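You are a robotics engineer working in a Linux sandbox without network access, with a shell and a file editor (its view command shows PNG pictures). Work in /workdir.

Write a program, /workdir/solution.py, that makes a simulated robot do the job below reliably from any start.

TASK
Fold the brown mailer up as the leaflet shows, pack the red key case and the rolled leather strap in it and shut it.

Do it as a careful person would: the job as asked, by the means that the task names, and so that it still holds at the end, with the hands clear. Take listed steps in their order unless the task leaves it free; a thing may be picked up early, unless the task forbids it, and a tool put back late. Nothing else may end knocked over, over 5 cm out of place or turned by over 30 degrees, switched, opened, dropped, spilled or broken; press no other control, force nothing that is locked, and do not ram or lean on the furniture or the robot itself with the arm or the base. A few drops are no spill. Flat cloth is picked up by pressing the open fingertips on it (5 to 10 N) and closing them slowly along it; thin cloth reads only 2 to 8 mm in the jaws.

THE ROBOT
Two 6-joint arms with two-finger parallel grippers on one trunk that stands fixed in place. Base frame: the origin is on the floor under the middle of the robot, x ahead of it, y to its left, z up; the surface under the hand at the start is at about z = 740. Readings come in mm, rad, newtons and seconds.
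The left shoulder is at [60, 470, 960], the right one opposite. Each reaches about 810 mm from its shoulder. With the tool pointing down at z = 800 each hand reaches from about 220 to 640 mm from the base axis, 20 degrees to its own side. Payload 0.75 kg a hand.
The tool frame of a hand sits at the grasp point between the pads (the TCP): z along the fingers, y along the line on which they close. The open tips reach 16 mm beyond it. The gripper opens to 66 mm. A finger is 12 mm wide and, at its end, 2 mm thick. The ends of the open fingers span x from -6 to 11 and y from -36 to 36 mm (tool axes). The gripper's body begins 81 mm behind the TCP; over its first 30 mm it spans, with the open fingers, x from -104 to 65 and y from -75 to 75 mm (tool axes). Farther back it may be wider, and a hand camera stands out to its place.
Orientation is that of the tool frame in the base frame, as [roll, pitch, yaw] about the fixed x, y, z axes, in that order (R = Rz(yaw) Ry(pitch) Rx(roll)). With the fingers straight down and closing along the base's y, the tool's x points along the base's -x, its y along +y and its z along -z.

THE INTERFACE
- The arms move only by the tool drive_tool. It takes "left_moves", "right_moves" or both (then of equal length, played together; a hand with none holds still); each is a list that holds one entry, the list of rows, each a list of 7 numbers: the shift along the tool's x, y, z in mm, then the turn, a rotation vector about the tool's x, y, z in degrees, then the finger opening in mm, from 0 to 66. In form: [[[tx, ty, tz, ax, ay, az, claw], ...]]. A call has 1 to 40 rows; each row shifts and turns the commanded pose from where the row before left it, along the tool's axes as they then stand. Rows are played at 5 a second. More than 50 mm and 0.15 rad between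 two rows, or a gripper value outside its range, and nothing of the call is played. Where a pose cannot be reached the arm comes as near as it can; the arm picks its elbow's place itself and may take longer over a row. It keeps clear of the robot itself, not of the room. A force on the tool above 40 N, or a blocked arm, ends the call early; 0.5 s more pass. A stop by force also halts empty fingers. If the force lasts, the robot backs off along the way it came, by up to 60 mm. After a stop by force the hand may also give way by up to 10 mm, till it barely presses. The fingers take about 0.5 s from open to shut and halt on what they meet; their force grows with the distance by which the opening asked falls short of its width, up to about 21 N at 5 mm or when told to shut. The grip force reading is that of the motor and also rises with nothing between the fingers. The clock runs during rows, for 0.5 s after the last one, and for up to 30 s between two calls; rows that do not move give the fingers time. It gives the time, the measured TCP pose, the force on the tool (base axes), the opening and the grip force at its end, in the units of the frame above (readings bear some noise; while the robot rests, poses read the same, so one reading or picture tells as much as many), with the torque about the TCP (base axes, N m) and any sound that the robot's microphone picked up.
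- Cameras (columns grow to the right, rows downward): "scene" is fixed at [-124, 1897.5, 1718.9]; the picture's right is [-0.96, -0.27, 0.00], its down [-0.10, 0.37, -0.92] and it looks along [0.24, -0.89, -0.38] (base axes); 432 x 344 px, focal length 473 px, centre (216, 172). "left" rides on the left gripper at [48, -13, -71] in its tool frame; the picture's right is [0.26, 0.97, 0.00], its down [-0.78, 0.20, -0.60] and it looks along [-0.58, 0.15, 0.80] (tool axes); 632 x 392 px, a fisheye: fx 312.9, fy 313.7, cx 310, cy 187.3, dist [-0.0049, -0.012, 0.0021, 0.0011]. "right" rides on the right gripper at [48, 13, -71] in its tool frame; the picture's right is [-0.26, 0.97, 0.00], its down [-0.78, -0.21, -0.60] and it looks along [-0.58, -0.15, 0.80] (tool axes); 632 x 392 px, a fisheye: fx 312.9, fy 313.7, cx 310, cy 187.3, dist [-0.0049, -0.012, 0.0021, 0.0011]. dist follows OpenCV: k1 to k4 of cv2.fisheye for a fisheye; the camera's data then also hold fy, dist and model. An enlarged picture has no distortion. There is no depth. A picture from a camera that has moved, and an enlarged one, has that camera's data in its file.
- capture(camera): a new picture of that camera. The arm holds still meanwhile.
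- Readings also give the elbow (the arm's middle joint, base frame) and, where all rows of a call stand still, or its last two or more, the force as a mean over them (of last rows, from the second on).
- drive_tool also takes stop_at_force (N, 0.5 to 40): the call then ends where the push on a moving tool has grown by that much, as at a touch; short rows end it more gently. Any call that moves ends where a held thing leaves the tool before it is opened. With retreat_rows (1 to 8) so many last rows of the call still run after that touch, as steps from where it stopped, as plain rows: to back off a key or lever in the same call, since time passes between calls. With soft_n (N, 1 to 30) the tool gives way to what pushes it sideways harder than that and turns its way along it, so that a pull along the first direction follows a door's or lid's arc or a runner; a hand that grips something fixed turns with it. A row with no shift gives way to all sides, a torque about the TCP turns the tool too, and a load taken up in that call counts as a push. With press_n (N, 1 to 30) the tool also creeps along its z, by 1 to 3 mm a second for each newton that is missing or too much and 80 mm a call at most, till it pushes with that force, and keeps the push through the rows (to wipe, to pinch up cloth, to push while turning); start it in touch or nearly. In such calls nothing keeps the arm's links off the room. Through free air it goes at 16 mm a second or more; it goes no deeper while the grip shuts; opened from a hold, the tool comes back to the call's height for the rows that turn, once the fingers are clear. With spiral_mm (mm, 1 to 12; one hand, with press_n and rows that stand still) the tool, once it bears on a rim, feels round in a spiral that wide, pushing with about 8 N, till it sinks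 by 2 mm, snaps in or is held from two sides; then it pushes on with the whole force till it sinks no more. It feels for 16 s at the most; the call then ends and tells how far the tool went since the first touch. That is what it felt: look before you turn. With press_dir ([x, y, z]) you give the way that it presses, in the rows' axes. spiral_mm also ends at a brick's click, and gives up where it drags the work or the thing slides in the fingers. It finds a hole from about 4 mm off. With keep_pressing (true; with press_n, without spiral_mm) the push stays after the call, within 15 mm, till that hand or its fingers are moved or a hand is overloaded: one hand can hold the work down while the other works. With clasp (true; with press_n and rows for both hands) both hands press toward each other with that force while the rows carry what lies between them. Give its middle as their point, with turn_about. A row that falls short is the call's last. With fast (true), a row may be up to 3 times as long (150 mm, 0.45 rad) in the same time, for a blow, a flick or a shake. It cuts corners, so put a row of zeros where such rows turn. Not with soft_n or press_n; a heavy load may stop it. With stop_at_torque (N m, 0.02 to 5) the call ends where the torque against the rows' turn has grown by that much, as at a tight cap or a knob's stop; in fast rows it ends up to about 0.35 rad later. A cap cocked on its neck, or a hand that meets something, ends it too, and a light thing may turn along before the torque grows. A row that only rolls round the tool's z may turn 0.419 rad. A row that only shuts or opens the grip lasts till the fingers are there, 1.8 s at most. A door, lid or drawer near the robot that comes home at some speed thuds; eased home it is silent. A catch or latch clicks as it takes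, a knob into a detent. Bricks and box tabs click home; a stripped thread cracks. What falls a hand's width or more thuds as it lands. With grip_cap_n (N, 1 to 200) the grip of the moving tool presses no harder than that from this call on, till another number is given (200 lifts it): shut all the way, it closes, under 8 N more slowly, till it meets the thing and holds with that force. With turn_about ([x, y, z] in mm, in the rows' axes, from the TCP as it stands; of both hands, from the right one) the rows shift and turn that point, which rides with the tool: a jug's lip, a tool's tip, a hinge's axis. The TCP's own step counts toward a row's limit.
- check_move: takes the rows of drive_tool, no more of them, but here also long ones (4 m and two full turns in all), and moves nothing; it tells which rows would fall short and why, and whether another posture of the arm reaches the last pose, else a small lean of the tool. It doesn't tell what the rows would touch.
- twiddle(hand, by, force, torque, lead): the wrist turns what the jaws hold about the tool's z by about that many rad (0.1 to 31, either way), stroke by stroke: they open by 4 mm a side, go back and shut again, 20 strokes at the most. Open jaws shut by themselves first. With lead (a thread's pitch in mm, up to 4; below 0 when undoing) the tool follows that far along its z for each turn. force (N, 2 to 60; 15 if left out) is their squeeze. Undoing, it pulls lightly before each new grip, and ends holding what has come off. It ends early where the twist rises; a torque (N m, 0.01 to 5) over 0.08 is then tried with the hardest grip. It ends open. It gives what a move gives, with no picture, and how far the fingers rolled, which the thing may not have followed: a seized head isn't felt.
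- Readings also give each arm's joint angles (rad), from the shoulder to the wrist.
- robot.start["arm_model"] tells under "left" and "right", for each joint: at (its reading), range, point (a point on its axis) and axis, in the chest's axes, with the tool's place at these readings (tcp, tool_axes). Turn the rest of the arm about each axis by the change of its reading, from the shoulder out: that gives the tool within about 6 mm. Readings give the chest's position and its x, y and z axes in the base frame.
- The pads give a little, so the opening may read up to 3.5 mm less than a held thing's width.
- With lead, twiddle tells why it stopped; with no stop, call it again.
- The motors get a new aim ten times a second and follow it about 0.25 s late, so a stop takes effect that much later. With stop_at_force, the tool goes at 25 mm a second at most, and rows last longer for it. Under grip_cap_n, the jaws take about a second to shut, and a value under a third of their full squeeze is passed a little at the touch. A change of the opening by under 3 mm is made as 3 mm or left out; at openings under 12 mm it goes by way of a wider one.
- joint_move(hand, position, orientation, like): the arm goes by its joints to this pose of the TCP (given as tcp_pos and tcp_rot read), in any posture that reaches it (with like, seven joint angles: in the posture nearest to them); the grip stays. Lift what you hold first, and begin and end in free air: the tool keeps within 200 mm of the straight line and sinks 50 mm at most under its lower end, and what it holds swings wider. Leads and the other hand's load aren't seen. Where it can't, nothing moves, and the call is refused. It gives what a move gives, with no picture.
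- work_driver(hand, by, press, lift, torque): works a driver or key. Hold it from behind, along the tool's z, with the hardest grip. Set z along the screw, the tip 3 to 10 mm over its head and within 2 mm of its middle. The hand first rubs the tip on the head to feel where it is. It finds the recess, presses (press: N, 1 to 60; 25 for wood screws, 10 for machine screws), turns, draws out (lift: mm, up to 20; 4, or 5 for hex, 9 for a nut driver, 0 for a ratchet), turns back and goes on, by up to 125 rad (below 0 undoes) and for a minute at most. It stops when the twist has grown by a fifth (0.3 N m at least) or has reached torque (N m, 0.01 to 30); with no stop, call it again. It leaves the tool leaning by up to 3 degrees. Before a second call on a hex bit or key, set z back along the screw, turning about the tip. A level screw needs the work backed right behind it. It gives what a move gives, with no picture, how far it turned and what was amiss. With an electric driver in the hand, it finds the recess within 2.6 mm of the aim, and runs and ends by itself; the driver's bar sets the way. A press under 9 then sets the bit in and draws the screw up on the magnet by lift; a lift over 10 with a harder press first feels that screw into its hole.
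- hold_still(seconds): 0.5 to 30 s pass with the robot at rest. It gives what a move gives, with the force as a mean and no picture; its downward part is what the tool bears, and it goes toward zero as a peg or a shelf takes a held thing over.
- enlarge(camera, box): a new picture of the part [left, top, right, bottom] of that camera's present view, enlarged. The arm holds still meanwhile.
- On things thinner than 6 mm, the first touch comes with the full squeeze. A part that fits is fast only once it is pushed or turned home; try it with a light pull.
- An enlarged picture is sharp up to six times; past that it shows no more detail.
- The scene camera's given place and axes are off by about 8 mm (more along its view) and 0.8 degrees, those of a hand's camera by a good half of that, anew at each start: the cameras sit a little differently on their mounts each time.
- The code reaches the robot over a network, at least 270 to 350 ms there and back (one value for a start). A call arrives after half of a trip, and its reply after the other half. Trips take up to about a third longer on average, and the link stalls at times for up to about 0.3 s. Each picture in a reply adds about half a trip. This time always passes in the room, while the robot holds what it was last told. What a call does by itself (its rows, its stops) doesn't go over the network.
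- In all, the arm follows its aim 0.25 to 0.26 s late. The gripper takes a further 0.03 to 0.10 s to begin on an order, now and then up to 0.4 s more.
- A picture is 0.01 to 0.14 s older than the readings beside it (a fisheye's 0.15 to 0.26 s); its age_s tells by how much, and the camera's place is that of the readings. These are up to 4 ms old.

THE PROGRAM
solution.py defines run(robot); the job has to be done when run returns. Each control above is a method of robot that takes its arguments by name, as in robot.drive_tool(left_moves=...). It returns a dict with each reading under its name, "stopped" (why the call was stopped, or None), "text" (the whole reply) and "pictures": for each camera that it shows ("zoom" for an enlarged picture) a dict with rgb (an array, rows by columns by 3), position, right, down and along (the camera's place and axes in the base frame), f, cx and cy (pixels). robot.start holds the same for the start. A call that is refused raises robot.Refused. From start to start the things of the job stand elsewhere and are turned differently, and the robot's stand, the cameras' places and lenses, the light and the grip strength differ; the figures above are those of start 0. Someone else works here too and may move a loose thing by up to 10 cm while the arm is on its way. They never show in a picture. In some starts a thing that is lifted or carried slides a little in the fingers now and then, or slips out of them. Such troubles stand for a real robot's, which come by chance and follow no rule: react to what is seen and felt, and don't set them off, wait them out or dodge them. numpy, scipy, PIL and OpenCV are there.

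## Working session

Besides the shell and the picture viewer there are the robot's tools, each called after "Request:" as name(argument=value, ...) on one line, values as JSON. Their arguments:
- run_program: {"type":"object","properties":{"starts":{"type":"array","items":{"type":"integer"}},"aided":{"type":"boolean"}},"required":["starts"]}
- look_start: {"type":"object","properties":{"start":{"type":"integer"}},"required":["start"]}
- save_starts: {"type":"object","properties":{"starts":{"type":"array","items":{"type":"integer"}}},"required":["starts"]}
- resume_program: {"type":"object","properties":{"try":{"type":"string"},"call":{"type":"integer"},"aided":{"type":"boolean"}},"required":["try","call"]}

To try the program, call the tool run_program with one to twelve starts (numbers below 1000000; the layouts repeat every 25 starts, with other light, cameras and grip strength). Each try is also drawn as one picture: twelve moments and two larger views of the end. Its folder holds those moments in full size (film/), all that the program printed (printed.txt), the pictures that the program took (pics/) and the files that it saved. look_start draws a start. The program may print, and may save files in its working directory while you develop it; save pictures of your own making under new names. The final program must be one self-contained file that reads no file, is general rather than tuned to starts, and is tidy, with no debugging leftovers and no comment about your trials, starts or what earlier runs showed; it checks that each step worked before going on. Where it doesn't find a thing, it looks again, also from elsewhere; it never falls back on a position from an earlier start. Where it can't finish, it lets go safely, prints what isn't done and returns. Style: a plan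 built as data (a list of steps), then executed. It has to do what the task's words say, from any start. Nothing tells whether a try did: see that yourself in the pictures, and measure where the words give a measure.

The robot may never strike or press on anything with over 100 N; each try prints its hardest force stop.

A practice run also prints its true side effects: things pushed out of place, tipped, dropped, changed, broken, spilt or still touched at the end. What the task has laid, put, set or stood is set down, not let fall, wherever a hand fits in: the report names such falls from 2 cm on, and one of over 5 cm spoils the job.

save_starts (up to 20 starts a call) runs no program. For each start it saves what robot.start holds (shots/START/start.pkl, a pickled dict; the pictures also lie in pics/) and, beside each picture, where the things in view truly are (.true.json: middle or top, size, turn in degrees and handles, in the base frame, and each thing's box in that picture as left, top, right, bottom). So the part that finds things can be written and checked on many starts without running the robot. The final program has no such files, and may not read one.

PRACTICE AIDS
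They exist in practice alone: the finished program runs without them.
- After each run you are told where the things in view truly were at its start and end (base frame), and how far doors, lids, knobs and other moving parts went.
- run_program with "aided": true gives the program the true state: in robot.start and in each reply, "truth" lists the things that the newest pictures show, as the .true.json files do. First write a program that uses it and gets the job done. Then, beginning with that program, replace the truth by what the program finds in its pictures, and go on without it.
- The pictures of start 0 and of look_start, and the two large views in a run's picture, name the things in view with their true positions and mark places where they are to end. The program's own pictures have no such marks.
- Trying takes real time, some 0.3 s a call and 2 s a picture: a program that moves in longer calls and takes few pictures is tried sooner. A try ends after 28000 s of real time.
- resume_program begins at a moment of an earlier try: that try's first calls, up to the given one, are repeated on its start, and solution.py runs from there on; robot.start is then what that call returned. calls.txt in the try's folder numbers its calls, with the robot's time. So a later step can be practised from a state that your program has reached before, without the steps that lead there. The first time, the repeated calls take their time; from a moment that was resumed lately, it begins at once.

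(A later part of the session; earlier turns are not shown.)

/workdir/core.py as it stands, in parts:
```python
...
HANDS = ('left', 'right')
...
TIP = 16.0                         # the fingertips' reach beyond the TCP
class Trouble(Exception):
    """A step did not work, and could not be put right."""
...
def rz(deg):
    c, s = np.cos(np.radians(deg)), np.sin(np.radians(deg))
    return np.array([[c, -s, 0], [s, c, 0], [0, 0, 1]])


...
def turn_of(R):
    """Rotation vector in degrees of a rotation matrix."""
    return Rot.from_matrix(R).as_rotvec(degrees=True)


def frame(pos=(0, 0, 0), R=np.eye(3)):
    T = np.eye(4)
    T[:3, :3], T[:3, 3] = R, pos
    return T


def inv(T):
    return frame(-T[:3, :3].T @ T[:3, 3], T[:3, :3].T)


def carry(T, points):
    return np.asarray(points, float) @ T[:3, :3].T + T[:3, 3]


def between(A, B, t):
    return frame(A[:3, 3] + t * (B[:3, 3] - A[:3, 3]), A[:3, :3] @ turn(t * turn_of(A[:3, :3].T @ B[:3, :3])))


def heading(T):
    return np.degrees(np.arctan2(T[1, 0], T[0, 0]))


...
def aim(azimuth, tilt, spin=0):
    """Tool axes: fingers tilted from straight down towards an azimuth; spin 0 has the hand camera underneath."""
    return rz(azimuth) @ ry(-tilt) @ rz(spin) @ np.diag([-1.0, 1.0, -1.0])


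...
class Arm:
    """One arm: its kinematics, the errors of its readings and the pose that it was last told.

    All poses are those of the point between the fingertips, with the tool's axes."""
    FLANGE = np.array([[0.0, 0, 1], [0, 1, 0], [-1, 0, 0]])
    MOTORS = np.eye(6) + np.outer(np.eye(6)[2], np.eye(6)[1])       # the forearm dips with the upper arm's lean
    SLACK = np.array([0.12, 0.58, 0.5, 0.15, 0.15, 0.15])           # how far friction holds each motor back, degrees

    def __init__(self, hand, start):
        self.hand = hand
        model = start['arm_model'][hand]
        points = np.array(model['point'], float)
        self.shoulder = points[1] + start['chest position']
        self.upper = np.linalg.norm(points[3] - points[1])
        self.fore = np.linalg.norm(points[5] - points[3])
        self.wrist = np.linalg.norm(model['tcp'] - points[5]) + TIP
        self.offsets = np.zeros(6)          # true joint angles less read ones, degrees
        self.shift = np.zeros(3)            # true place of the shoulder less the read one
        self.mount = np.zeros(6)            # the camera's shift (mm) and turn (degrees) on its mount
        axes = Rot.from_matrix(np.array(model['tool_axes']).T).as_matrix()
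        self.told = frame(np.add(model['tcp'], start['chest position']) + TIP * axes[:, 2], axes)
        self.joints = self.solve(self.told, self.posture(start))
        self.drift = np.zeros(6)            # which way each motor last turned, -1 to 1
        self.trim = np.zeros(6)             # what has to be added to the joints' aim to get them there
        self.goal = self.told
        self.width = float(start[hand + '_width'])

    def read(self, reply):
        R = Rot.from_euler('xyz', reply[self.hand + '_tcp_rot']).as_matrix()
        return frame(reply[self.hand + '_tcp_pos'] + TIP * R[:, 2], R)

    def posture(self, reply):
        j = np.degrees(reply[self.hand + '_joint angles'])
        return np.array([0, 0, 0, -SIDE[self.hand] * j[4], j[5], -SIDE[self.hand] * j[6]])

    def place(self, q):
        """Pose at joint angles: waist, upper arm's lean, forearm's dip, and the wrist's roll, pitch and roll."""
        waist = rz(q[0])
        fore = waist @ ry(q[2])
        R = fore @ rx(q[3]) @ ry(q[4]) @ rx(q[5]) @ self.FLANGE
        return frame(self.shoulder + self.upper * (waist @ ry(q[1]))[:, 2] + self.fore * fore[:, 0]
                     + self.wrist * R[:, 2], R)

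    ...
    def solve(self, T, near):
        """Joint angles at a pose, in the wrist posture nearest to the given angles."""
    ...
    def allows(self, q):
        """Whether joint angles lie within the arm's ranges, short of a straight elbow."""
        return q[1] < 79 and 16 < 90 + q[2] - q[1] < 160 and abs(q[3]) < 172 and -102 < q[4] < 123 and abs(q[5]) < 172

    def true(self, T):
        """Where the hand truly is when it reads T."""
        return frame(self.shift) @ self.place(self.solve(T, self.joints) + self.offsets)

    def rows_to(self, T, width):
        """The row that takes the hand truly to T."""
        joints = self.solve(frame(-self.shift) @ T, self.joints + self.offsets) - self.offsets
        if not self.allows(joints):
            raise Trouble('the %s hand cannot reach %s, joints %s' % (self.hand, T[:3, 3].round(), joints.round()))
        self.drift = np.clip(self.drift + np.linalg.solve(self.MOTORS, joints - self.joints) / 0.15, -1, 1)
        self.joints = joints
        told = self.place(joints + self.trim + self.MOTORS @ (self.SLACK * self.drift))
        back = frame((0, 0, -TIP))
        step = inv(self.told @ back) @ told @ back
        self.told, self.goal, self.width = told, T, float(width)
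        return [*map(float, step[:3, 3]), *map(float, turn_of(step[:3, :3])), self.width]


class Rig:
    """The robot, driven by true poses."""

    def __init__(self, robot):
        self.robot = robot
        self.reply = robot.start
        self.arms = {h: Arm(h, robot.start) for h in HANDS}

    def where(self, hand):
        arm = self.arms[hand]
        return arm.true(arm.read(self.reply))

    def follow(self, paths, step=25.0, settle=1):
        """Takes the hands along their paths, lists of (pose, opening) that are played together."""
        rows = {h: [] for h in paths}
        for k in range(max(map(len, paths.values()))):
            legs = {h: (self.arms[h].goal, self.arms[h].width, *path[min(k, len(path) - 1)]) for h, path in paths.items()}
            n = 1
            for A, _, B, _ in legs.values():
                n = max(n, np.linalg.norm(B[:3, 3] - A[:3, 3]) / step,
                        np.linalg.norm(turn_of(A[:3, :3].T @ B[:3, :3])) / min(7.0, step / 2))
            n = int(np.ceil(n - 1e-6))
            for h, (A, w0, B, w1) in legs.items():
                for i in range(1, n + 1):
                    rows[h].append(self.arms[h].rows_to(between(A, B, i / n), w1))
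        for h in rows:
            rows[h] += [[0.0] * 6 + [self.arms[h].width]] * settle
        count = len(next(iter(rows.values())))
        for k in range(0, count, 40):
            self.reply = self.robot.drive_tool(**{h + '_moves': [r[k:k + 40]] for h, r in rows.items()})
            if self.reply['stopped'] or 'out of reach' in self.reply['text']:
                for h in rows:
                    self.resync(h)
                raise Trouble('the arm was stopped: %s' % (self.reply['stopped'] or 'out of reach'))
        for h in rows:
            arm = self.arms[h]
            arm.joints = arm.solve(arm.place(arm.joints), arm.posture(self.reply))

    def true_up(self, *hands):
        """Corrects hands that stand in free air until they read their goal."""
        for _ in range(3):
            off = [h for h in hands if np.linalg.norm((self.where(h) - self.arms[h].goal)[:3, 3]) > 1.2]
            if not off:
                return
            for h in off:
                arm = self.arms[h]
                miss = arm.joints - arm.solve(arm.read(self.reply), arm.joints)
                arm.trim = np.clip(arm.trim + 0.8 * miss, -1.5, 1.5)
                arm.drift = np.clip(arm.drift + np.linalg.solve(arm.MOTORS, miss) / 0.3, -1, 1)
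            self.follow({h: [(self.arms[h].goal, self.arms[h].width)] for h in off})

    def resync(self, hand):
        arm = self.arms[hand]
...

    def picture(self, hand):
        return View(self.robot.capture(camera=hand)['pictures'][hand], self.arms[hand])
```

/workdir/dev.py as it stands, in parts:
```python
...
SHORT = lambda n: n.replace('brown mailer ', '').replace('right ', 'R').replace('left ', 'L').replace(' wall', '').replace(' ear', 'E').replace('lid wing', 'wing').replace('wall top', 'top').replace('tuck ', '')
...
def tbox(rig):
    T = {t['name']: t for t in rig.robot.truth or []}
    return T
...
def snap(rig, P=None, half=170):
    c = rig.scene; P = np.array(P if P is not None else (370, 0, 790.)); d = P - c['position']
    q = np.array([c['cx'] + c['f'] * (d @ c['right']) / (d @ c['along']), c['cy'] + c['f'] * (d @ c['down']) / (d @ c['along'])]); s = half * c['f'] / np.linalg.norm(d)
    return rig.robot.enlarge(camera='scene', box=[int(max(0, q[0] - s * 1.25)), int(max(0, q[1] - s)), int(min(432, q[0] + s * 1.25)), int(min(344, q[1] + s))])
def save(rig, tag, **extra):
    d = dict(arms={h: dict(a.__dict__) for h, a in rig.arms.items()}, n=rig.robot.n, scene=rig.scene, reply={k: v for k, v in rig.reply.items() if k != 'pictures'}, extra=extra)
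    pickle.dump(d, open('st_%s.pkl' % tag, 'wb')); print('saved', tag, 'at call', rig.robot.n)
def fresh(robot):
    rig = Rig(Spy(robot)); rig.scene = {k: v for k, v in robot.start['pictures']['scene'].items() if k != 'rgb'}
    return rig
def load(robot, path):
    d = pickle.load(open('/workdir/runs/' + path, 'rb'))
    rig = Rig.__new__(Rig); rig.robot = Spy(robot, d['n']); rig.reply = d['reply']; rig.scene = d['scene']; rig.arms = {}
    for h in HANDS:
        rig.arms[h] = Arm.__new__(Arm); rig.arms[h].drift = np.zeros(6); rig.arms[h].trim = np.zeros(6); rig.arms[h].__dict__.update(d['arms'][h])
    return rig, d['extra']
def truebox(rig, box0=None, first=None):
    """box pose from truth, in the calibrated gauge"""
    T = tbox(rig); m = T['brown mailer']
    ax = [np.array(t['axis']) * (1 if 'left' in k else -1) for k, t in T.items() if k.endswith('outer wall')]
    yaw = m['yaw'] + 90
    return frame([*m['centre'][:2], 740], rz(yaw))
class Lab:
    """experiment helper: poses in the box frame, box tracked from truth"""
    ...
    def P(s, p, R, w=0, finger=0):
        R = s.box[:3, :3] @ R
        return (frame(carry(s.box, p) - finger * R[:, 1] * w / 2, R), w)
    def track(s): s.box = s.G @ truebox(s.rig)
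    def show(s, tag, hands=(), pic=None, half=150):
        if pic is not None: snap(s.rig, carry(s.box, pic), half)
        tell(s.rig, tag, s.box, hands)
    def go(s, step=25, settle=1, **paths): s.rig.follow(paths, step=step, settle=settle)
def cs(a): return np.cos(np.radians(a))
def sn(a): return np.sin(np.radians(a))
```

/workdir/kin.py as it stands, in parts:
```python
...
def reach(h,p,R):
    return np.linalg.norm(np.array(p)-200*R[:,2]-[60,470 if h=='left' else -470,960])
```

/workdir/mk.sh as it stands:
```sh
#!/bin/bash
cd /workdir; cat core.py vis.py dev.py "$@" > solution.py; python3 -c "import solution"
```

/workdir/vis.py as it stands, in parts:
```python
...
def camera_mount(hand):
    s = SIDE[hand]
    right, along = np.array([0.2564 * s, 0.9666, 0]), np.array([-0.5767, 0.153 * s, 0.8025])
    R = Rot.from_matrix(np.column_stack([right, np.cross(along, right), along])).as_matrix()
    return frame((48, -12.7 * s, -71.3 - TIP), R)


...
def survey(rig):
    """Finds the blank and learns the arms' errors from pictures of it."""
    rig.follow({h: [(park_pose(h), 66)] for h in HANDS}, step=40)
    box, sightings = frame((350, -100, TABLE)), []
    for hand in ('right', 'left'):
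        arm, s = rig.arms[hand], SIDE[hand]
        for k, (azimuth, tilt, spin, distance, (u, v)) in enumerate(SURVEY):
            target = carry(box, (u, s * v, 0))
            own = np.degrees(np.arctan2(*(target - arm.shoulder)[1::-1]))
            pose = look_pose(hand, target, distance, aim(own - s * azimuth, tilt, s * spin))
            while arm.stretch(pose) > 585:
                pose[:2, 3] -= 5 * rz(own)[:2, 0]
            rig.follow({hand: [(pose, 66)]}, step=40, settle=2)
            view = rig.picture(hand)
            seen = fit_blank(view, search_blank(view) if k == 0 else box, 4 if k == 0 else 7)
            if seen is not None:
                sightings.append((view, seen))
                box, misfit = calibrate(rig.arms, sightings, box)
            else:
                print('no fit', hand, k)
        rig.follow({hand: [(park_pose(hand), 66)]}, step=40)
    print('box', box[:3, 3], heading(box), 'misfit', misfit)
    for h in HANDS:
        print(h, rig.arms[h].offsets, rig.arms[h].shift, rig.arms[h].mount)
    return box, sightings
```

```bash
cd /workdir && python3 - <<'EOF'
s=open('core.py').read()
s=s.replace("""    SLACK = np.array([0.12, 0.58, 0.5, 0.15, 0.15, 0.15])           # how far friction holds each motor back, degrees
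""","")
s=s.replace("""        self.trim = np.zeros(6)             # what has to be added to the joints' aim to get them there
""","""        self.trim = np.zeros(6)             # what has to be added to the motors' aim to get them there
        self.aimed = self.joints
""")
a=s.index("    def rows_to(self, T, width):"); b=s.index("class Rig:")
s=s[:a]+'''    def reach(self, T, near):
        """The joint readings at which the hand truly is at T."""
        joints = self.solve(frame(-self.shift) @ T, near + self.offsets) - self.offsets
        if not self.allows(joints):
            raise Trouble('the %s hand cannot reach %s, joints %s' % (self.hand, T[:3, 3].round(), joints.round()))
        return joints

    def row_to(self, joints, width):
        """The row that takes the arm to these readings, against its sag and its friction."""
        T = self.place(joints)
        lever = np.linalg.norm((T[:3, 3] - 150 * T[:3, 2] - self.shoulder)[:2])
        forearm = lever - self.upper * np.sin(np.radians(joints[1]))
        outward = T[:2, 2] @ rz(joints[0])[:2, 0]
        sag = np.array([0, 0.0017 * (lever - 430), 0.0021 * (forearm - 250), 0, -0.46 * outward, 0])
        slack = np.array([0.15, 0.16 + 0.0013 * lever, 0.4, 0.14, 0.14, 0.14])
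        aimed = joints + self.MOTORS @ (self.trim - sag)
        self.drift = np.clip(self.drift + np.linalg.solve(self.MOTORS, aimed - self.aimed) / 0.1, -1, 1)
        told = self.place(aimed + self.MOTORS @ (slack * self.drift))
        back = frame((0, 0, -TIP))
        step = inv(self.told @ back) @ told @ back
        self.told, self.aimed, self.joints, self.width = told, aimed, joints, float(width)
        return [*map(float, step[:3, 3]), *map(float, turn_of(step[:3, :3])), self.width]


'''+s[b:]
a=s.index("    def follow(self"); b=s.index("    def picture(self")
s=s[:a]+'''    def follow(self, paths, step=25.0, settle=1):
        """Takes the hands along their paths, lists of (pose, opening) that are played together."""
        stops = {h: [(self.arms[h].goal, self.arms[h].joints, self.arms[h].width)] for h in paths}
        for k in range(max(map(len, paths.values()))):
            legs = {h: (stops[h][-1][0], *path[min(k, len(path) - 1)]) for h, path in paths.items()}
            n = max(max(1, np.linalg.norm((B - A)[:3, 3]) / step,
                        np.linalg.norm(turn_of(A[:3, :3].T @ B[:3, :3])) / min(6.5, step / 2)) for A, B, _ in legs.values())
            n = int(np.ceil(n - 1e-6))
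            for h, (A, B, width) in legs.items():
                for i in range(1, n + 1):
                    T = between(A, B, i / n)
                    stops[h].append((T, self.arms[h].reach(T, stops[h][-1][1]), width))
        rows = {}
        for h in paths:
            arm = self.arms[h]
            rows[h] = [arm.row_to(joints, width) for _, joints, width in stops[h][1:]] + [[0.0] * 6 + [arm.width]] * settle
            arm.goal = stops[h][-1][0]
        for k in range(0, len(rows[h]), 40):
            self.reply = self.robot.drive_tool(**{h + '_moves': [r[k:k + 40]] for h, r in rows.items()})
            if self.reply['stopped'] or 'out of reach' in self.reply['text']:
                for h in rows:
                    self.resync(h)
                raise Trouble('the arm was stopped: %s' % (self.reply['stopped'] or 'out of reach'))

    def learn(self, hands, gain=0.4):
        """Takes note of how far hands that stand in free air are off their goal."""
        for h in hands:
            arm = self.arms[h]
            miss = np.linalg.solve(arm.MOTORS, arm.joints - arm.solve(arm.read(self.reply), arm.joints))
            if abs(arm.joints[4]) < 25:
                miss[3] = miss[5] = 0
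            arm.trim = np.clip(arm.trim + gain * miss, -1.5, 1.5)

    def true_up(self, *hands):
        """Corrects hands that stand in free air until they read their goal."""
        for _ in range(3):
            off = [h for h in hands if np.linalg.norm((self.where(h) - self.arms[h].goal)[:3, 3]) > 1.5]
            self.learn(off, 0.7)
            if off:
                self.follow({h: [(self.arms[h].goal, self.arms[h].width)] for h in off})

    def resync(self, hand):
        arm = self.arms[hand]
        arm.told = arm.read(self.reply)
        arm.aimed = arm.joints = arm.solve(arm.told, arm.posture(self.reply))
        arm.goal, arm.drift = arm.true(arm.told), np.zeros(6)

'''+s[b:]
open('core.py','w').write(s)
s=open('vis.py').read()
s=s.replace("""step=40, settle=2)
""","""step=40, settle=2)
            rig.learn([hand])
""")
open('vis.py','w').write(s)
EOF
cat > e4.py <<'EOF'
def run(robot):
    rig=fresh(robot); box,_=survey(rig); snap(rig)
    L=Lab(rig,box); P=L.P; print('G',L.G[:3,3],heading(box),heading(truebox(rig)))
    R=aim(0,0,0)
    L.go(right=[P((0,0,60),R,66),P((0,0,12),R,66)],step=40); L.show('hover',['right']); rig.true_up('right'); L.show('hover',['right'])
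    L.go(right=[P((0,0,-1),R,66)],step=6); L.show('down',['right'])
    L.box=L.G@frame((375,-25,740))
    L.go(right=[P((0,0,-1),R,66)],step=8); L.show('dragged',['right'])
    L.go(right=[P((0,0,40),R,66)],step=10); L.show('up',['right'],(0,0,0),250)
    L.track(); save(rig,'drag',box=L.box,G=L.G)
    RL=aim(-70,20,0); RR=aim(0,10,90)
    L.go(left=[P((30,70,60),RL),P((35,62,12),RL)],right=[P((-127,-50,40),RR,66,1),P((-127,-50,8),RR,66,1)],step=30); rig.true_up(*HANDS)
    L.go(left=[P((35,64,-1),RL)],right=[P((-124,-50,0.5),RR,66,1)],step=6); L.show('hold',HANDS)
    arc=lambda r,angs,R=RR,w=66,f=1:[P((-54-r*cs(a),-50,1+r*sn(a)),R,w,f) for a in angs]
    L.go(right=arc(59,[0]),step=3); L.show('pin',['right'])
    for a in (10,20,30,40,50):
        L.go(right=arc(59,[a-5,a]),step=5); L.show('lift %d'%a,['right'])
    L.go(right=arc(75,[50]),step=8); L.show('rel',['right'],(-60,0,20))
    RC=aim(30,10,0)
    L.go(right=[P((-125,-50,60),RC),P((-122,-50,6),RC)],step=15)
    last=10
    for a in (60,90,120,140,160,170):
        L.go(right=arc(50,range(last,a+1,10),RC,0,0),step=10); L.show('push %d'%a,['right']); last=a
    L.show('max',HANDS,(-60,0,20))
    L.go(right=arc(50,range(160,50,-10),RC,0,0),step=15); L.show('rel',['right'],(-60,0,20))
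    rig.robot.hold_still(seconds=10); L.go(right=[P((-100,-150,120),RC)],left=[P((30,150,120),RL)]); L.show('10s',[],(0,0,20),250)
    save(rig,'front',box=L.box,G=L.G)
EOF
./mk.sh e4.py
```

```text
(no output)
```

Request:
run_program(starts=[13], aided=true)

```text
start 13: the program crashed; ended at 109 s after 55 calls; force stops 0; side effects: order box is still touched; picture: runs/017_start13/film.png
truly, at the start (base frame, mm): brown mailer middle [320.0, -93.0, 741.0], turned -85.0 degrees; red key case middle [383.0, -435.0, 748.0], turned 19.0 degrees; brown mailer inside top [324.0, -93.0, 743.0], turned -85.0 degrees; rolled leather strap middle [370.0, 283.0, 751.0], turned -90.0 degrees; brown mailer right inner wall middle [337.0, -281.0, 741.0], turned to 0.0 degrees (shut 90.0, open 0.0); brown mailer right wall top middle [334.0, -247.0, 741.0], turned to 0.0 degrees (shut 90.0, open 0.0); brown mailer right outer wall middle [331.0, -213.0, 741.0], turned to -0.0 degrees (shut 90.0, open 0.0); brown mailer right back ear middle [414.0, -193.0, 741.0], turned to 0.0 degrees (shut 90.0, open 0.0); brown mailer left back ear middle [393.0, 23.0, 741.0], turned to 0.0 degrees (shut 90.0, open 0.0); brown mailer left outer wall middle [308.0, 26.0, 741.0], turned to -0.0 degrees (shut 90.0, open 0.0); brown mailer left wall top middle [305.0, 61.0, 741.0], turned to 0.0 degrees (shut 90.0, open 0.0); brown mailer right front ear middle [246.0, -209.0, 741.0], turned to -0.0 degrees (shut 90.0, open 0.0); brown mailer left inner wall middle [302.0, 95.0, 741.0], turned to 0.0 degrees (shut 90.0, open 0.0); brown mailer left lid wing middle [479.0, 23.0, 741.0], turned to 0.0 degrees (shut 90.0, open 0.0); brown mailer back wall middle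 [405.0, -85.0, 741.0], turned to -0.0 degrees (shut 90.0, open 0.0); brown mailer left front ear middle [226.0, 7.0, 741.0], turned to -0.0 degrees (shut 90.0, open 0.0)
truly, at the end (base frame, mm): brown mailer middle [370.0, -37.0, 741.0], turned -89.0 degrees; red key case middle [383.0, -435.0, 748.0], turned 19.0 degrees; brown mailer inside top [374.0, -37.0, 743.0], turned -89.0 degrees; rolled leather strap middle [370.0, 283.0, 751.0], turned -90.0 degrees; brown mailer left outer wall middle [367.0, 83.0, 741.0], turned to 0.0 degrees (shut 90.0, open 0.0); brown mailer front wall middle [285.0, -39.0, 742.0], turned to 0.8 degrees (shut 90.0, open 0.0); brown mailer left back ear middle [451.0, 74.0, 742.0], turned to 0.1 degrees (shut 90.0, open 0.0); brown mailer right front ear middle [288.0, -148.0, 742.0], turned to 0.0 degrees (shut 90.0, open 0.0); brown mailer back wall middle [456.0, -35.0, 741.0], turned to 0.0 degrees (shut 90.0, open 0.0); brown mailer left wall top middle [366.0, 118.0, 742.0], turned to 0.0 degrees (shut 90.0, open 0.0); brown mailer left front ear middle [283.0, 70.0, 742.0], turned to 0.0 degrees (shut 90.0, open 0.0); brown mailer left inner wall middle [365.0, 152.0, 742.0], turned to 0.0 degrees (shut 90.0, open 0.0); brown mailer left lid wing middle [537.0, 67.0, 742.0], turned to 0.0 degrees (shut 90.0, open 0.0); brown mailer right outer wall middle [373.0, -157.0, 742.0], turned to -0.0 degrees (shut 90.0, open 0.0); brown mailer lid middle [539.0, -33.0, 742.0], turned to -0.0 degrees (shut 90.0, open 0.0); brown mailer right wall top middle [374.0, -192.0, 742.0], turned to 0.0 degrees (shut 90.0, open 0.0)
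truly, parts that move: brown mailer right inner wall turns from 90 (shut) to 0 (open) degrees: 0 at the start, 0 to 0 on the way, 0 at the end; brown mailer right wall top turns from 90 (shut) to 0 (open) degrees: 0 at the start, 0 to 0 on the way, 0 at the end; brown mailer right outer wall turns from 90 (shut) to 0 (open) degrees: -0 at the start, -0 to -0 on the way, -0 at the end; brown mailer right back ear turns from 90 (shut) to 0 (open) degrees: 0 at the start, 0 to 0.2 on the way, 0.2 at the end; brown mailer left back ear turns from 90 (shut) to 0 (open) degrees: 0 at the start, 0 to 0.1 on the way, 0.1 at the end; brown mailer left outer wall turns from 90 (shut) to 0 (open) degrees: -0 at the start, -0 to -0 on the way, 0 at the end; brown mailer left wall top turns from 90 (shut) to 0 (open) degrees: 0 at the start, 0 to 0 on the way, 0 at the end; brown mailer right front ear turns from 90 (shut) to 0 (open) degrees: -0 at the start, -0 to -0 on the way, 0 at the end
  0.3  0.5] F [-6.4 -7.5  1.3] w 66.0
[39 78s] down box [321.0, -91.0, 741.0] 5.0 t0  | r tip [1.2 2.3 3.3] err [1.2 2.3 4.3] F [-7.6 -8.  11.2] w 65.6
[40 81s] dragged box [367.0, -34.0, 741.0] 1.0 t0  | r tip [1.  3.4 3.4] err [1.  3.4 4.4] F [ -8.9 -11.6   9.1] w 66.0
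[42 83s] up box [367.0, -34.0, 741.0] 1.0 t0  | r tip [ 1.   1.3 36.8] err [ 1.   1.3 -3.2] F [ 0.9  1.4 -5.9] w 66.0
saved drag at call 42
[46 92s] hold box [368.0, -36.0, 741.0] 1.0 t0  | l tip [35.4 60.6  6.1] err [ 0.4 -3.4  7.1] F [-0.8  2.2 11.7] w 0.0 | r tip [-88.3 -50.9   6.8] err [ 3.2 -0.9  0.6] F [-3.8 -6.2  5.2] w 66.0
[47 94s] pin box [369.0, -36.0, 741.0] 1.0 t0  | r tip [-83.1 -48.2   6.7] err [-2.6  1.8 -0.1] F [-6.4 -7.7  4.6] w 66.0
[48 96s] lift 10 box [370.0, -37.0, 741.0] 1.0 t0 front=1 | r tip [-78.  -50.5  16.9] err [ 1.6 -0.5 -0.1] F [ 0.4  0.7 -7.2] w 66.0
[49 98s] lift 20 box [370.0, -37.0, 741.0] 1.0 t0 front=1 | r tip [-75.8 -49.5  26.4] err [ 1.1  0.5 -0.5] F [ 1.5  1.2 -6.5] w 66.0
[50 100s] lift 30 box [370.0, -37.0, 741.0] 1.0 t0 front=1 | r tip [-71.1 -50.3  35.5] err [ 1.5 -0.3 -0.7] F [-0.2 -0.4 -6.6] w 66.0
[51 102s] lift 40 box [370.0, -37.0, 741.0] 1.0 t0 front=1 | r tip [-65.  -50.   44.5] err [ 1.7 -0.  -0.1] F [ 0.4 -0.  -6. ] w 66.0
[52 103s] lift 50 box [370.0, -37.0, 741.0] 1.0 t0 front=1 | r tip [-58.3 -50.3  51.5] err [ 1.2 -0.3 -0.4] F [-0.9 -0.2 -6. ] w 66.0
[54 105s] rel box [370.0, -37.0, 741.0] 1.0 t0 front=1 | r tip [-69.6 -48.1  64.3] err [0.1 1.9 0.1] F [ 4.4  8.8 -5. ] w 66.0
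  TEXT 55 ["right hand out of reach, approached as far as the arm can: row 14 (row 14: the arm would meet the robot's body; short by 3.0 mm and 0.0 rad)"]
Traceback (most recent call last):
  File "solution.py", line 514, in run
    L.go(right=[P((-125,-50,60),RC),P((-122,-50,6),RC)],step=15)
    ~~~~^^^^^^^^^^^^^^^^^^^^^^^^^^^^^^^^^^^^^^^^^^^^^^^^^^^^^^^^
  File "solution.py", line 492, in go
    def go(s, step=25, settle=1, **paths): s.rig.follow(paths, step=step, settle=settle)
                                           ~~~~~~~~~~~~^^^^^^^^^^^^^^^^^^^^^^^^^^^^^^^^^
  File "solution.py", line 207, in follow
    raise Trouble('the arm was stopped: %s' % (self.reply['stopped'] or 'out of reach'))
<run_path>.Trouble: the arm was stopped: out of reach
```

```bash
cd /workdir
cat > e4.py <<'EOF'
def run(robot):
    rig,ex=load(robot,'017_start13/st_drag.pkl'); L=Lab(rig,ex['box'],ex['G']); P=L.P
    RL=aim(-70,20,0); RR=aim(0,10,90)
    L.go(left=[P((30,70,60),RL),P((35,62,12),RL)],right=[P((-127,-50,40),RR,66,1),P((-127,-50,8),RR,66,1)],step=30); rig.true_up(*HANDS)
    L.go(left=[P((35,64,-2),RL)],right=[P((-124,-50,0),RR,66,1)],step=6); L.show('hold',HANDS); L.track()
    arc=lambda r,angs,R=RR,w=66,f=1:[P((-54-r*cs(a),-50,0.5+r*sn(a)),R,w,f) for a in angs]
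    L.go(right=arc(59,[0]),step=3); L.show('pin',['right'])
    L.go(right=arc(58,[15,30,45,60]),step=20); L.show('lift',['right'])
    L.go(right=arc(78,[60]),step=8); L.show('rel',['right'],(-60,0,20))
    RC=aim(60,0,120)
    L.go(right=[P((-125,-50,70),RC),P((-122,-50,4),RC)],step=15); L.show('behind',['right'])
    last=10
    for a in (60,90,120,140,160,170):
        L.go(right=arc(50,range(last,a+1,10),RC,0,0),step=10); L.show('push %d'%a,['right']); last=a
    L.show('max',HANDS,(-60,0,20))
    L.go(right=arc(50,range(160,50,-10),RC,0,0),step=15); L.show('rel',['right'],(-60,0,20))
    rig.robot.hold_still(seconds=10); L.go(right=[P((-100,-150,120),RC)],left=[P((30,150,120),RL)]); L.show('10s',[],(0,0,20),250)
    save(rig,'front',box=L.box,G=L.G)
EOF
./mk.sh e4.py
```

```text
(no output)
```

Request:
resume_program(try="017_start13", call=42, aided=true)

```text
start 13: the program ran to its end; ended at 131 s after 20 calls; force stops 0; side effects: none; picture: runs/018_start13/film.png
truly, at the start (base frame, mm): brown mailer middle [320.0, -93.0, 741.0], turned -85.0 degrees; red key case middle [383.0, -435.0, 748.0], turned 19.0 degrees; brown mailer inside top [324.0, -93.0, 743.0], turned -85.0 degrees; rolled leather strap middle [370.0, 283.0, 751.0], turned -90.0 degrees; brown mailer right inner wall middle [337.0, -281.0, 741.0], turned to 0.0 degrees (shut 90.0, open 0.0); brown mailer right wall top middle [334.0, -247.0, 741.0], turned to 0.0 degrees (shut 90.0, open 0.0); brown mailer right outer wall middle [331.0, -213.0, 741.0], turned to -0.0 degrees (shut 90.0, open 0.0); brown mailer right back ear middle [414.0, -193.0, 741.0], turned to 0.0 degrees (shut 90.0, open 0.0); brown mailer left back ear middle [393.0, 23.0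, 741.0], turned to 0.0 degrees (shut 90.0, open 0.0); brown mailer left outer wall middle [308.0, 26.0, 741.0], turned to -0.0 degrees (shut 90.0, open 0.0); brown mailer left wall top middle [305.0, 61.0, 741.0], turned to 0.0 degrees (shut 90.0, open 0.0); brown mailer right front ear middle [246.0, -209.0, 741.0], turned to -0.0 degrees (shut 90.0, open 0.0); brown mailer left inner wall middle [302.0, 95.0, 741.0], turned to 0.0 degrees (shut 90.0, open 0.0); brown mailer left lid wing middle [479.0, 23.0, 741.0], turned to 0.0 degrees (shut 90.0, open 0.0); brown mailer back wall middle [405.0, -85.0, 741.0], turned to -0.0 degrees (shut 90.0, open 0.0); brown mailer left front ear middle [226.0, 7.0, 741.0], turned to -0.0 degrees (shut 90.0, open 0.0)
truly, at the end (base frame, mm): brown mailer middle [370.0, -34.0, 742.0], turned -88.0 degrees; red key case middle [383.0, -435.0, 748.0], turned 19.0 degrees; brown mailer inside top [374.0, -34.0, 743.0], turned -88.0 degrees; rolled leather strap middle [370.0, 283.0, 751.0], turned -90.0 degrees; brown mailer left wall top middle [364.0, 121.0, 742.0], turned to 0.0 degrees (shut 90.0, open 0.0); brown mailer left outer wall middle [365.0, 86.0, 742.0], turned to 0.0 degrees (shut 90.0, open 0.0); brown mailer left inner wall middle [363.0, 155.0, 742.0], turned to 0.0 degrees (shut 90.0, open 0.0); brown mailer right front ear middle [289.0, -146.0, 742.0], turned to 0.0 degrees (shut 90.0, open 0.0); brown mailer left back ear middle [450.0, 78.0, 742.0], turned to 0.1 degrees (shut 90.0, open 0.0); brown mailer right wall top middle [375.0, -189.0, 742.0], turned to 0.0 degrees (shut 90.0, open 0.0); brown mailer right outer wall middle [374.0, -154.0, 742.0], turned to -0.0 degrees (shut 90.0, open 0.0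); brown mailer right inner wall middle [376.0, -223.0, 742.0], turned to -0.0 degrees (shut 90.0, open 0.0); brown mailer left front ear middle [282.0, 71.0, 742.0], turned to 0.0 degrees (shut 90.0, open 0.0); brown mailer left lid wing middle [535.0, 72.0, 742.0], turned to 0.0 degrees (shut 90.0, open 0.0); brown mailer front wall middle [284.0, -37.0, 742.0], turned to 0.3 degrees (shut 90.0, open 0.0); brown mailer back wall middle [455.0, -31.0, 742.0], turned to -0.0 degrees (shut 90.0, open 0.0)
truly, parts that move: brown mailer right inner wall turns from 90 (shut) to 0 (open) degrees: 0 at the start, 0 to 0 on the way, -0 at the end; brown mailer right wall top turns from 90 (shut) to 0 (open) degrees: 0 at the start, 0 to 0 on the way, 0 at the end; brown mailer right outer wall turns from 90 (shut) to 0 (open) degrees: -0 at the start, -0 to -0 on the way, -0 at the end; brown mailer right back ear turns from 90 (shut) to 0 (open) degrees: 0 at the start, 0 to 0.2 on the way, 0.2 at the end; brown mailer left back ear turns from 90 (shut) to 0 (open) degrees: 0 at the start, 0 to 0.1 on the way, 0.1 at the end; brown mailer left outer wall turns from 90 (shut) to 0 (open) degrees: -0 at the start, -0 to -0 on the way, 0 at the end; brown mailer left wall top turns from 90 (shut) to 0 (open) degrees: 0 at the start, 0 to 0 on the way, 0 at the end; brown mailer right front ear turns from 90 (shut) to 0 (open) degrees: -0 at the start, -0 to -0 on the way, 0 at the end
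[45 91s] hold box [369.0, -37.0, 741.0] 1.0 t0  | l tip [34.9 60.6  6.1] err [-0.1 -3.4  8.1] F [-2.6  2.8 12.5] w 0.0 | r tip [-90.5 -49.7   6.6] err [1.  0.3 0.8] F [-5.4 -7.4  8.3] w 66.0
[46 93s] pin box [369.0, -37.0, 741.0] 1.0 t0  | r tip [-86.3 -45.9   6.5] err [-5.8  4.1  0.2] F [-7.9 -6.5  6.4] w 66.0
[47 95s] lift box [371.0, -38.0, 741.0] 2.0 t0 front=1 | r tip [-49.6 -49.9  54.8] err [ 0.9  0.1 -1.7] F [-0.1 -0.6 -5.2] w 66.0
[49 96s] rel box [371.0, -38.0, 741.0] 2.0 t0 front=1 | r tip [-59.7 -48.9  73.3] err [ 0.8  1.1 -0.5] F [ 6.1  8.  -4.1] w 66.0
[50 102s] behind box [371.0, -38.0, 741.0] 2.0 t0 front=1 | r tip [-119.4  -49.8    4.6] err [2.6 0.2 0.6] F [1.1 2.5 3.2] w 0.0
[51 104s] push 60 box [371.0, -38.0, 741.0] 2.0 t0  | r tip [-76.9 -50.1  43.3] err [ 2.1 -0.1 -0.5] F [-0.2 -0.1 -5.8] w 0.0
[52 106s] push 90 box [371.0, -38.0, 741.0] 2.0 t0  | r tip [-52.  -48.6  51.6] err [2.  1.4 1.1] F [-5.4 -7.5  1.8] w 0.0
[53 108s] push 120 box [371.0, -38.0, 741.0] 2.0 t0  | r tip [-28.2 -49.5  44.2] err [0.8 0.5 0.4] F [-6.8 -7.9  2.1] w 0.0
[54 110s] push 140 box [371.0, -38.0, 741.0] 2.0 t0  | r tip [-14.9 -48.2  33.2] err [0.8 1.8 0.5] F [-5.4 -6.1  1.5] w 0.0
[55 112s] push 160 box [371.0, -38.0, 741.0] 2.0 t0  | r tip [ -6.9 -48.3  19. ] err [0.2 1.7 1.4] F [-6.5 -8.   2.7] w 0.0
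[56 113s] push 170 box [371.0, -38.0, 741.0] 2.0 t0  | r tip [ -4.3 -48.4  10.1] err [0.5 1.6 0.9] F [-6.7 -6.6  2.7] w 0.0
[57 113s] max box [371.0, -38.0, 741.0] 2.0 t0  | l tip [33.9 62.8  6.1] err [ 0.9 -4.2  8.1] F [-2.7  3.3 12. ] w 0.0 | r tip [ -4.3 -48.4  10.1] err [0.5 1.6 0.9] F [-6.7 -6.6  2.7] w 0.0
[59 117s] rel box [371.0, -38.0, 741.0] 2.0 t0  | r tip [-79.2 -47.2  43.8] err [-0.2  2.8 -0. ] F [ 6.1  9.2 -4.2] w 0.0
[62 131s] 10s box [370.0, -34.0, 742.0] 2.0 t0 
saved front at call 62
```

```bash
cd /workdir && cat >> dev.py <<'EOF'
def ang(rig, short):
    for k, t in tbox(rig).items():
        if SHORT(k) == short: return t['now']
EOF
cat > e4.py <<'EOF'
def run(robot):
    rig,ex=load(robot,'017_start13/st_drag.pkl'); L=Lab(rig,ex['box'],ex['G']); P=L.P
    RL=aim(-70,20,0)
    def trial(name,c,az,r,R,w,f,over,first=False):
        d=rz(az)[:,0]; c=np.array(c,float)
        Q=lambda rad,a,z=0:P(c-d*rad*cs(a)+[0,0,z+rad*sn(a)],R,w,f)
        L.go(right=[Q(r+10,0,50),Q(r+10,0,8)],step=30); rig.true_up('right')
        L.go(right=[Q(r+7,0,0)],step=6); L.track()
        L.go(right=[Q(r-over,0,0)],step=3); L.show('pin '+name,['right'])
        out=[]
        for a in (2,4,6,8,11,14,18,23,30,40):
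            L.go(right=[Q(r-over,a,0.5)],step=10,settle=0)
            W=rig.where('right'); p=carry(inv(L.box),W[:3,3]+f*W[:3,1]*w/2)-c
            out.append('%.1f:r%.1f a%.1f'%(ang(rig,name),np.hypot(p@d,p[2]),np.degrees(np.arctan2(p[2],-p@d))))
        print('   ',' | '.join(out))
        L.go(right=[Q(r+15,40,20)],step=20); L.show('rel'); L.track()
    L.go(left=[P((30,70,60),RL),P((5,62,12),RL)],step=30); L.go(left=[P((5,64,-4),RL)],step=6); snap(rig); L.show('hold',['left']); L.track()
    trial('front',(-54,-50,0),0,63,aim(0,10,90),66,1,7)
    trial('RfrontE',(-80,-85,0),90,50,aim(90,15,-90),66,-1,5)
    trial('RbackE',(80,-85,0),90,50,aim(90,25,-90),0,0,7)
    trial('Rinner',(0,-155,0),90,65,aim(90,15,-90),66,-1,5)
EOF
./mk.sh e4.py
```

```text
(no output)
```

Request:
resume_program(try="017_start13", call=42, aided=true)

```text
start 13: the program crashed; ended at 86 s after 1 calls; force stops 0; side effects: none; picture: runs/019_start13/film.png
truly, at the start (base frame, mm): brown mailer middle [320.0, -93.0, 741.0], turned -85.0 degrees; red key case middle [383.0, -435.0, 748.0], turned 19.0 degrees; brown mailer inside top [324.0, -93.0, 743.0], turned -85.0 degrees; rolled leather strap middle [370.0, 283.0, 751.0], turned -90.0 degrees; brown mailer right inner wall middle [337.0, -281.0, 741.0], turned to 0.0 degrees (shut 90.0, open 0.0); brown mailer right wall top middle [334.0, -247.0, 741.0], turned to 0.0 degrees (shut 90.0, open 0.0); brown mailer right outer wall middle [331.0, -213.0, 741.0], turned to -0.0 degrees (shut 90.0, open 0.0); brown mailer right back ear middle [414.0, -193.0, 741.0], turned to 0.0 degrees (shut 90.0, open 0.0); brown mailer left back ear middle [393.0, 23.0, 741.0], turned to 0.0 degrees (shut 90.0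, open 0.0); brown mailer left outer wall middle [308.0, 26.0, 741.0], turned to -0.0 degrees (shut 90.0, open 0.0); brown mailer left wall top middle [305.0, 61.0, 741.0], turned to 0.0 degrees (shut 90.0, open 0.0); brown mailer right front ear middle [246.0, -209.0, 741.0], turned to -0.0 degrees (shut 90.0, open 0.0); brown mailer left inner wall middle [302.0, 95.0, 741.0], turned to 0.0 degrees (shut 90.0, open 0.0); brown mailer left lid wing middle [479.0, 23.0, 741.0], turned to 0.0 degrees (shut 90.0, open 0.0); brown mailer back wall middle [405.0, -85.0, 741.0], turned to -0.0 degrees (shut 90.0, open 0.0); brown mailer left front ear middle [226.0, 7.0, 741.0], turned to -0.0 degrees (shut 90.0, open 0.0)
truly, at the end (base frame, mm): brown mailer middle [367.0, -34.0, 741.0], turned -89.0 degrees; red key case middle [383.0, -435.0, 748.0], turned 19.0 degrees; brown mailer inside top [371.0, -34.0, 743.0], turned -89.0 degrees; rolled leather strap middle [370.0, 283.0, 751.0], turned -90.0 degrees; brown mailer back wall middle [453.0, -33.0, 741.0], turned to -0.0 degrees (shut 90.0, open 0.0); brown mailer left outer wall middle [365.0, 86.0, 742.0], turned to 0.0 degrees (shut 90.0, open 0.0); brown mailer left wall top middle [365.0, 120.0, 742.0], turned to 0.0 degrees (shut 90.0, open 0.0); brown mailer front wall middle [282.0, -36.0, 742.0], turned to 0.1 degrees (shut 90.0, open 0.0); brown mailer left back ear middle [450.0, 76.0, 742.0], turned to 0.1 degrees (shut 90.0, open 0.0); brown mailer left inner wall middle [364.0, 155.0, 742.0], turned to 0.0 degrees (shut 90.0, open 0.0); brown mailer left front ear middle [282.0, 73.0, 742.0], turned to 0.0 degrees (shut 90.0, open 0.0); brown mailer right outer wall middle [369.0, -154.0, 742.0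], turned to 0.0 degrees (shut 90.0, open 0.0); brown mailer right back ear middle [453.0, -142.0, 742.0], turned to 0.2 degrees (shut 90.0, open 0.0); brown mailer right front ear middle [285.0, -144.0, 742.0], turned to 0.0 degrees (shut 90.0, open 0.0); brown mailer lid middle [537.0, -32.0, 742.0], turned to 0.0 degrees (shut 90.0, open 0.0); brown mailer right wall top middle [370.0, -189.0, 742.0], turned to 0.0 degrees (shut 90.0, open 0.0)
truly, parts that move: brown mailer right inner wall turns from 90 (shut) to 0 (open) degrees: 0 at the start, 0 to 0 on the way, 0 at the end; brown mailer right wall top turns from 90 (shut) to 0 (open) degrees: 0 at the start, 0 to 0 on the way, 0 at the end; brown mailer right outer wall turns from 90 (shut) to 0 (open) degrees: -0 at the start, -0 to -0 on the way, 0 at the end; brown mailer right back ear turns from 90 (shut) to 0 (open) degrees: 0 at the start, 0 to 0.2 on the way, 0.2 at the end; brown mailer left back ear turns from 90 (shut) to 0 (open) degrees: 0 at the start, 0 to 0.1 on the way, 0.1 at the end; brown mailer left outer wall turns from 90 (shut) to 0 (open) degrees: -0 at the start, -0 to -0 on the way, 0 at the end; brown mailer left wall top turns from 90 (shut) to 0 (open) degrees: 0 at the start, 0 to 0 on the way, 0 at the end; brown mailer right front ear turns from 90 (shut) to 0 (open) degrees: -0 at the start, -0 to -0 on the way, 0 at the end
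  TEXT 43 ['left hand out of reach, approached as far as the arm can: row 10 (row 10: the arm would meet the other arm; short by 18.0 mm and 0.035 rad)']
Traceback (most recent call last):
  File "solution.py", line 514, in run
    L.go(left=[P((30,70,60),RL),P((5,62,12),RL)],step=30); L.go(left=[P((5,64,-4),RL)],step=6); snap(rig); L.show('hold',['left']); L.track()
    ~~~~^^^^^^^^^^^^^^^^^^^^^^^^^^^^^^^^^^^^^^^^^^^^^^^^^
  File "solution.py", line 492, in go
    def go(s, step=25, settle=1, **paths): s.rig.follow(paths, step=step, settle=settle)
                                           ~~~~~~~~~~~~^^^^^^^^^^^^^^^^^^^^^^^^^^^^^^^^^
  File "solution.py", line 207, in follow
    raise Trouble('the arm was stopped: %s' % (self.reply['stopped'] or 'out of reach'))
<run_path>.Trouble: the arm was stopped: out of reach
```

```bash
cd /workdir && sed -i "s|    L.go(left=\[P((30,70,60),RL),P((5,62,12),RL)\],step=30);|    L.go(right=[P((-60,-120,70),aim(40,0,0))]); L.go(left=[P((30,70,60),RL),P((25,62,12),RL)],step=30);|; s|P((5,64,-4),RL)|P((25,64,-4),RL)|" e4.py && ./mk.sh e4.py
```

```text
(no output)
```

Request:
resume_program(try="017_start13", call=42, aided=true)

```text
start 13: the program ran to its end; ended at 175 s after 66 calls; force stops 0; side effects: order box is still touched; picture: runs/020_start13/film.png
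truly, at the start (base frame, mm): brown mailer middle [320.0, -93.0, 741.0], turned -85.0 degrees; red key case middle [383.0, -435.0, 748.0], turned 19.0 degrees; brown mailer inside top [324.0, -93.0, 743.0], turned -85.0 degrees; rolled leather strap middle [370.0, 283.0, 751.0], turned -90.0 degrees; brown mailer right inner wall middle [337.0, -281.0, 741.0], turned to 0.0 degrees (shut 90.0, open 0.0); brown mailer right wall top middle [334.0, -247.0, 741.0], turned to 0.0 degrees (shut 90.0, open 0.0); brown mailer right outer wall middle [331.0, -213.0, 741.0], turned to -0.0 degrees (shut 90.0, open 0.0); brown mailer right back ear middle [414.0, -193.0, 741.0], turned to 0.0 degrees (shut 90.0, open 0.0); brown mailer left back ear middle [393.0, 23.0, 741.0], turned to 0.0 degrees (shut 90.0, open 0.0); brown mailer left outer wall middle [308.0, 26.0, 741.0], turned to -0.0 degrees (shut 90.0, open 0.0); brown mailer left wall top middle [305.0, 61.0, 741.0], turned to 0.0 degrees (shut 90.0, open 0.0); brown mailer right front ear middle [246.0, -209.0, 741.0], turned to -0.0 degrees (shut 90.0, open 0.0); brown mailer left inner wall middle [302.0, 95.0, 741.0], turned to 0.0 degrees (shut 90.0, open 0.0); brown mailer left lid wing middle [479.0, 23.0, 741.0], turned to 0.0 degrees (shut 90.0, open 0.0); brown mailer back wall middle [405.0, -85.0, 741.0], turned to -0.0 degrees (shut 90.0, open 0.0); brown mailer left front ear middle [226.0, 7.0, 741.0], turned to -0.0 degrees (shut 90.0, open 0.0)
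truly, at the end (base frame, mm): brown mailer middle [372.0, -37.0, 741.0], turned -88.0 degrees; red key case middle [383.0, -435.0, 748.0], turned 19.0 degrees; brown mailer inside top [376.0, -37.0, 743.0], turned -88.0 degrees; rolled leather strap middle [370.0, 283.0, 751.0], turned -90.0 degrees; brown mailer left outer wall middle [367.0, 83.0, 742.0], turned to 0.0 degrees (shut 90.0, open 0.0); brown mailer left back ear middle [452.0, 75.0, 742.0], turned to 0.1 degrees (shut 90.0, open 0.0); brown mailer right inner wall middle [380.0, -226.0, 742.0], turned to 0.8 degrees (shut 90.0, open 0.0); brown mailer left wall top middle [366.0, 118.0, 742.0], turned to 0.0 degrees (shut 90.0, open 0.0); brown mailer back wall middle [458.0, -33.0, 741.0], turned to 0.0 degrees (shut 90.0, open 0.0); brown mailer right wall top middle [379.0, -192.0, 742.0], turned to 0.6 degrees (shut 90.0, open 0.0); brown mailer right outer wall middle [377.0, -157.0, 742.0], turned to -0.0 degrees (shut 90.0, open 0.0); brown mailer left front ear middle [284.0, 68.0, 742.0], turned to 0.0 degrees (shut 90.0, open 0.0); brown mailer left inner wall middle [364.0, 152.0, 742.0], turned to 0.0 degrees (shut 90.0, open 0.0); brown mailer front wall middle [287.0, -41.0, 742.0], turned to 1.0 degrees (shut 90.0, open 0.0); brown mailer right back ear middle [461.0, -142.0, 742.0], turned to 1.2 degrees (shut 90.0, open 0.0); brown mailer right front ear middle [293.0, -149.0, 742.0], turned to 0.9 degrees (shut 90.0, open 0.0)
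truly, parts that move: brown mailer right inner wall turns from 90 (shut) to 0 (open) degrees: 0 at the start, 0 to 2.4 on the way, 0.8 at the end; brown mailer right wall top turns from 90 (shut) to 0 (open) degrees: 0 at the start, 0 to 2.8 on the way, 0.6 at the end; brown mailer right outer wall turns from 90 (shut) to 0 (open) degrees: -0 at the start, -0 to 4.2 on the way, -0 at the end; brown mailer right back ear turns from 90 (shut) to 0 (open) degrees: 0 at the start, 0 to 3.3 on the way, 1.2 at the end; brown mailer left back ear turns from 90 (shut) to 0 (open) degrees: 0 at the start, 0 to 0.1 on the way, 0.1 at the end; brown mailer left outer wall turns from 90 (shut) to 0 (open) degrees: -0 at the start, -0 to -0 on the way, 0 at the end; brown mailer left wall top turns from 90 (shut) to 0 (open) degrees: 0 at the start, 0 to 0 on the way, 0 at the end; brown mailer right front ear turns from 90 (shut) to 0 (open) degrees: -0 at the start, -0 to 4 on the way, 0.9 at the end
[46 91s] hold box [368.0, -36.0, 741.0] 1.0 t0  | l tip [26.2 59.2  6. ] err [ 1.2 -4.8 10. ] F [-2.   2.9 15.5] w 0.0
[49 98s] pin front box [369.0, -36.0, 741.0] 1.0 t0  | r tip [-84.6 -45.2   6.6] err [-7.1  4.8  0.9] F [-10.7 -12.   10.4] w 66.0
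    0.0:r60.6 a1.0 | 0.6:r59.3 a1.6 | 1.2:r58.7 a2.6 | 1.2:r57.5 a6.2 | 1.2:r53.6 a9.5 | 1.2:r53.8 a13.0 | 1.2:r54.2 a17.2 | 1.2:r54.0 a21.9 | 1.2:r52.9 a30.2 | 1.2:r54.3 a39.6
[60 111s] rel box [372.0, -37.0, 741.0] 3.0 t0 front=1
[65 121s] pin RfrontE box [372.0, -37.0, 741.0] 3.0 t0 front=1 | r tip [ -77.9 -107.8    8.5] err [ 2.1 -9.7 -0. ] F [-10.2 -16.7  18.6] w 66.0
    0.0:r46.5 a2.2 | 0.2:r46.4 a2.4 | 0.4:r46.6 a2.7 | 2.4:r46.9 a4.9 | 4.0:r46.6 a6.8 | 0.9:r44.6 a11.3 | 0.9:r45.1 a15.1 | 0.9:r45.0 a19.9 | 0.9:r43.9 a27.8 | 0.9:r44.3 a37.2
[76 133s] rel box [372.0, -37.0, 741.0] 2.0 t0 front=1 RfrontE=1
[82 143s] pin RbackE box [372.0, -37.0, 741.0] 2.0 t0 front=1 | r tip [  84.8 -135.5    0.2] err [ 4.8 -7.5  0.2] F [-6.8 -7.1  6.9] w 0.0
    0.2:r49.8 a0.7 | 0.5:r49.9 a1.0 | 1.2:r49.7 a1.6 | 3.3:r49.8 a3.6 | 1.2:r42.7 a9.0 | 1.2:r42.7 a11.6 | 1.2:r42.9 a15.5 | 1.2:r43.3 a20.0 | 1.2:r43.4 a26.8 | 1.2:r42.1 a38.0
[93 156s] rel box [372.0, -37.0, 741.0] 2.0 t0 front=1 RbackE=1
[97 162s] pin Rinner box [372.0, -37.0, 741.0] 2.0 t0 front=1 RbackE=1 RfrontE=1 | r tip [   2.7 -190.2    8.4] err [ 2.7 -7.1 -0.1] F [-5.5 -8.1  6.2] w 66.0
    0.0:r62.6 a0.9 | 0.0:r62.6 a2.1 | 0.0:r62.5 a3.6 | 0.5:r62.8 a5.9 | 1.0:r63.2 a8.3 | 1.6:r63.0 a11.2 | 2.4:r63.6 a14.8 | 0.8:r59.3 a21.8 | 0.8:r59.3 a29.5 | 0.8:r58.5 a39.4
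[108 175s] rel box [372.0, -37.0, 741.0] 2.0 t0 front=1 RbackE=1 RfrontE=1 Rinner=1 Rtop=1
```

```bash
cd /workdir && cat >> dev.py <<'EOF'
def tipzoom(rig, hand, y=0, half=55):
    X = carry(inv(camera_mount(hand)), (0, y, 0)); r = np.hypot(X[0], X[1]); a = np.arctan2(r, X[2])
    c = np.array([310 + 313 * X[0] * a / r, 187 + 313 * X[1] * a / r])
    return rig.robot.enlarge(camera=hand, box=[int(c[0] - half), int(c[1] - half * .65), int(c[0] + half), int(c[1] + half * .65)])
EOF
cat > e4.py <<'EOF'
def run(robot):
    rig,ex=load(robot,'017_start13/st_drag.pkl'); L=Lab(rig,ex['box'],ex['G']); P=L.P
    RL=aim(-70,20,0)
    def trial(name,c,az,r,R,w,f,over,first=False):
        d=rz(az)[:,0]; c=np.array(c,float)
        Q=lambda rad,a,z=0:P(c-d*rad*cs(a)+[0,0,z+rad*sn(a)],R,w,f)
        L.go(right=[Q(r+10,0,50),Q(r+10,0,8)],step=30); rig.true_up('right')
        L.go(right=[Q(r+7,0,1)],step=6); L.track(); tipzoom(rig,'right',f*w/2); L.show('near',['right'])
        L.go(right=[Q(r,0,1)],step=3); tipzoom(rig,'right',f*w/2); L.show('touch',['right'])
        L.go(right=[Q(r-over,0,1)],step=3); L.show('pin '+name,['right']); tipzoom(rig,'right',f*w/2)
        out=[]
        for a in (3,6,9):
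            L.go(right=[Q(r-over,a,1)],step=10,settle=0); tipzoom(rig,'right',f*w/2)
            W=rig.where('right'); p=carry(inv(L.box),W[:3,3]+f*W[:3,1]*w/2)-c
            out.append('%.1f:r%.1f a%.1f'%(ang(rig,name),np.hypot(p@d,p[2]),np.degrees(np.arctan2(p[2],-p@d))))
        print('   ',' | '.join(out))
        L.go(right=[Q(r+15,40,20)],step=20); L.show('rel'); L.track()
    L.go(right=[P((-60,-120,70),aim(40,0,0))]); L.go(left=[P((30,70,60),RL),P((25,62,12),RL)],step=30); L.go(left=[P((25,64,-4),RL)],step=6); snap(rig); L.show('hold',['left']); L.track()
    trial('RfrontE',(-80,-85,0),90,50,aim(90,15,-90),66,-1,4)
    trial('RbackE',(80,-85,0),90,50,aim(90,45,-90),30,-1,4)
EOF
./mk.sh e4.py
```

```text
(no output)
```

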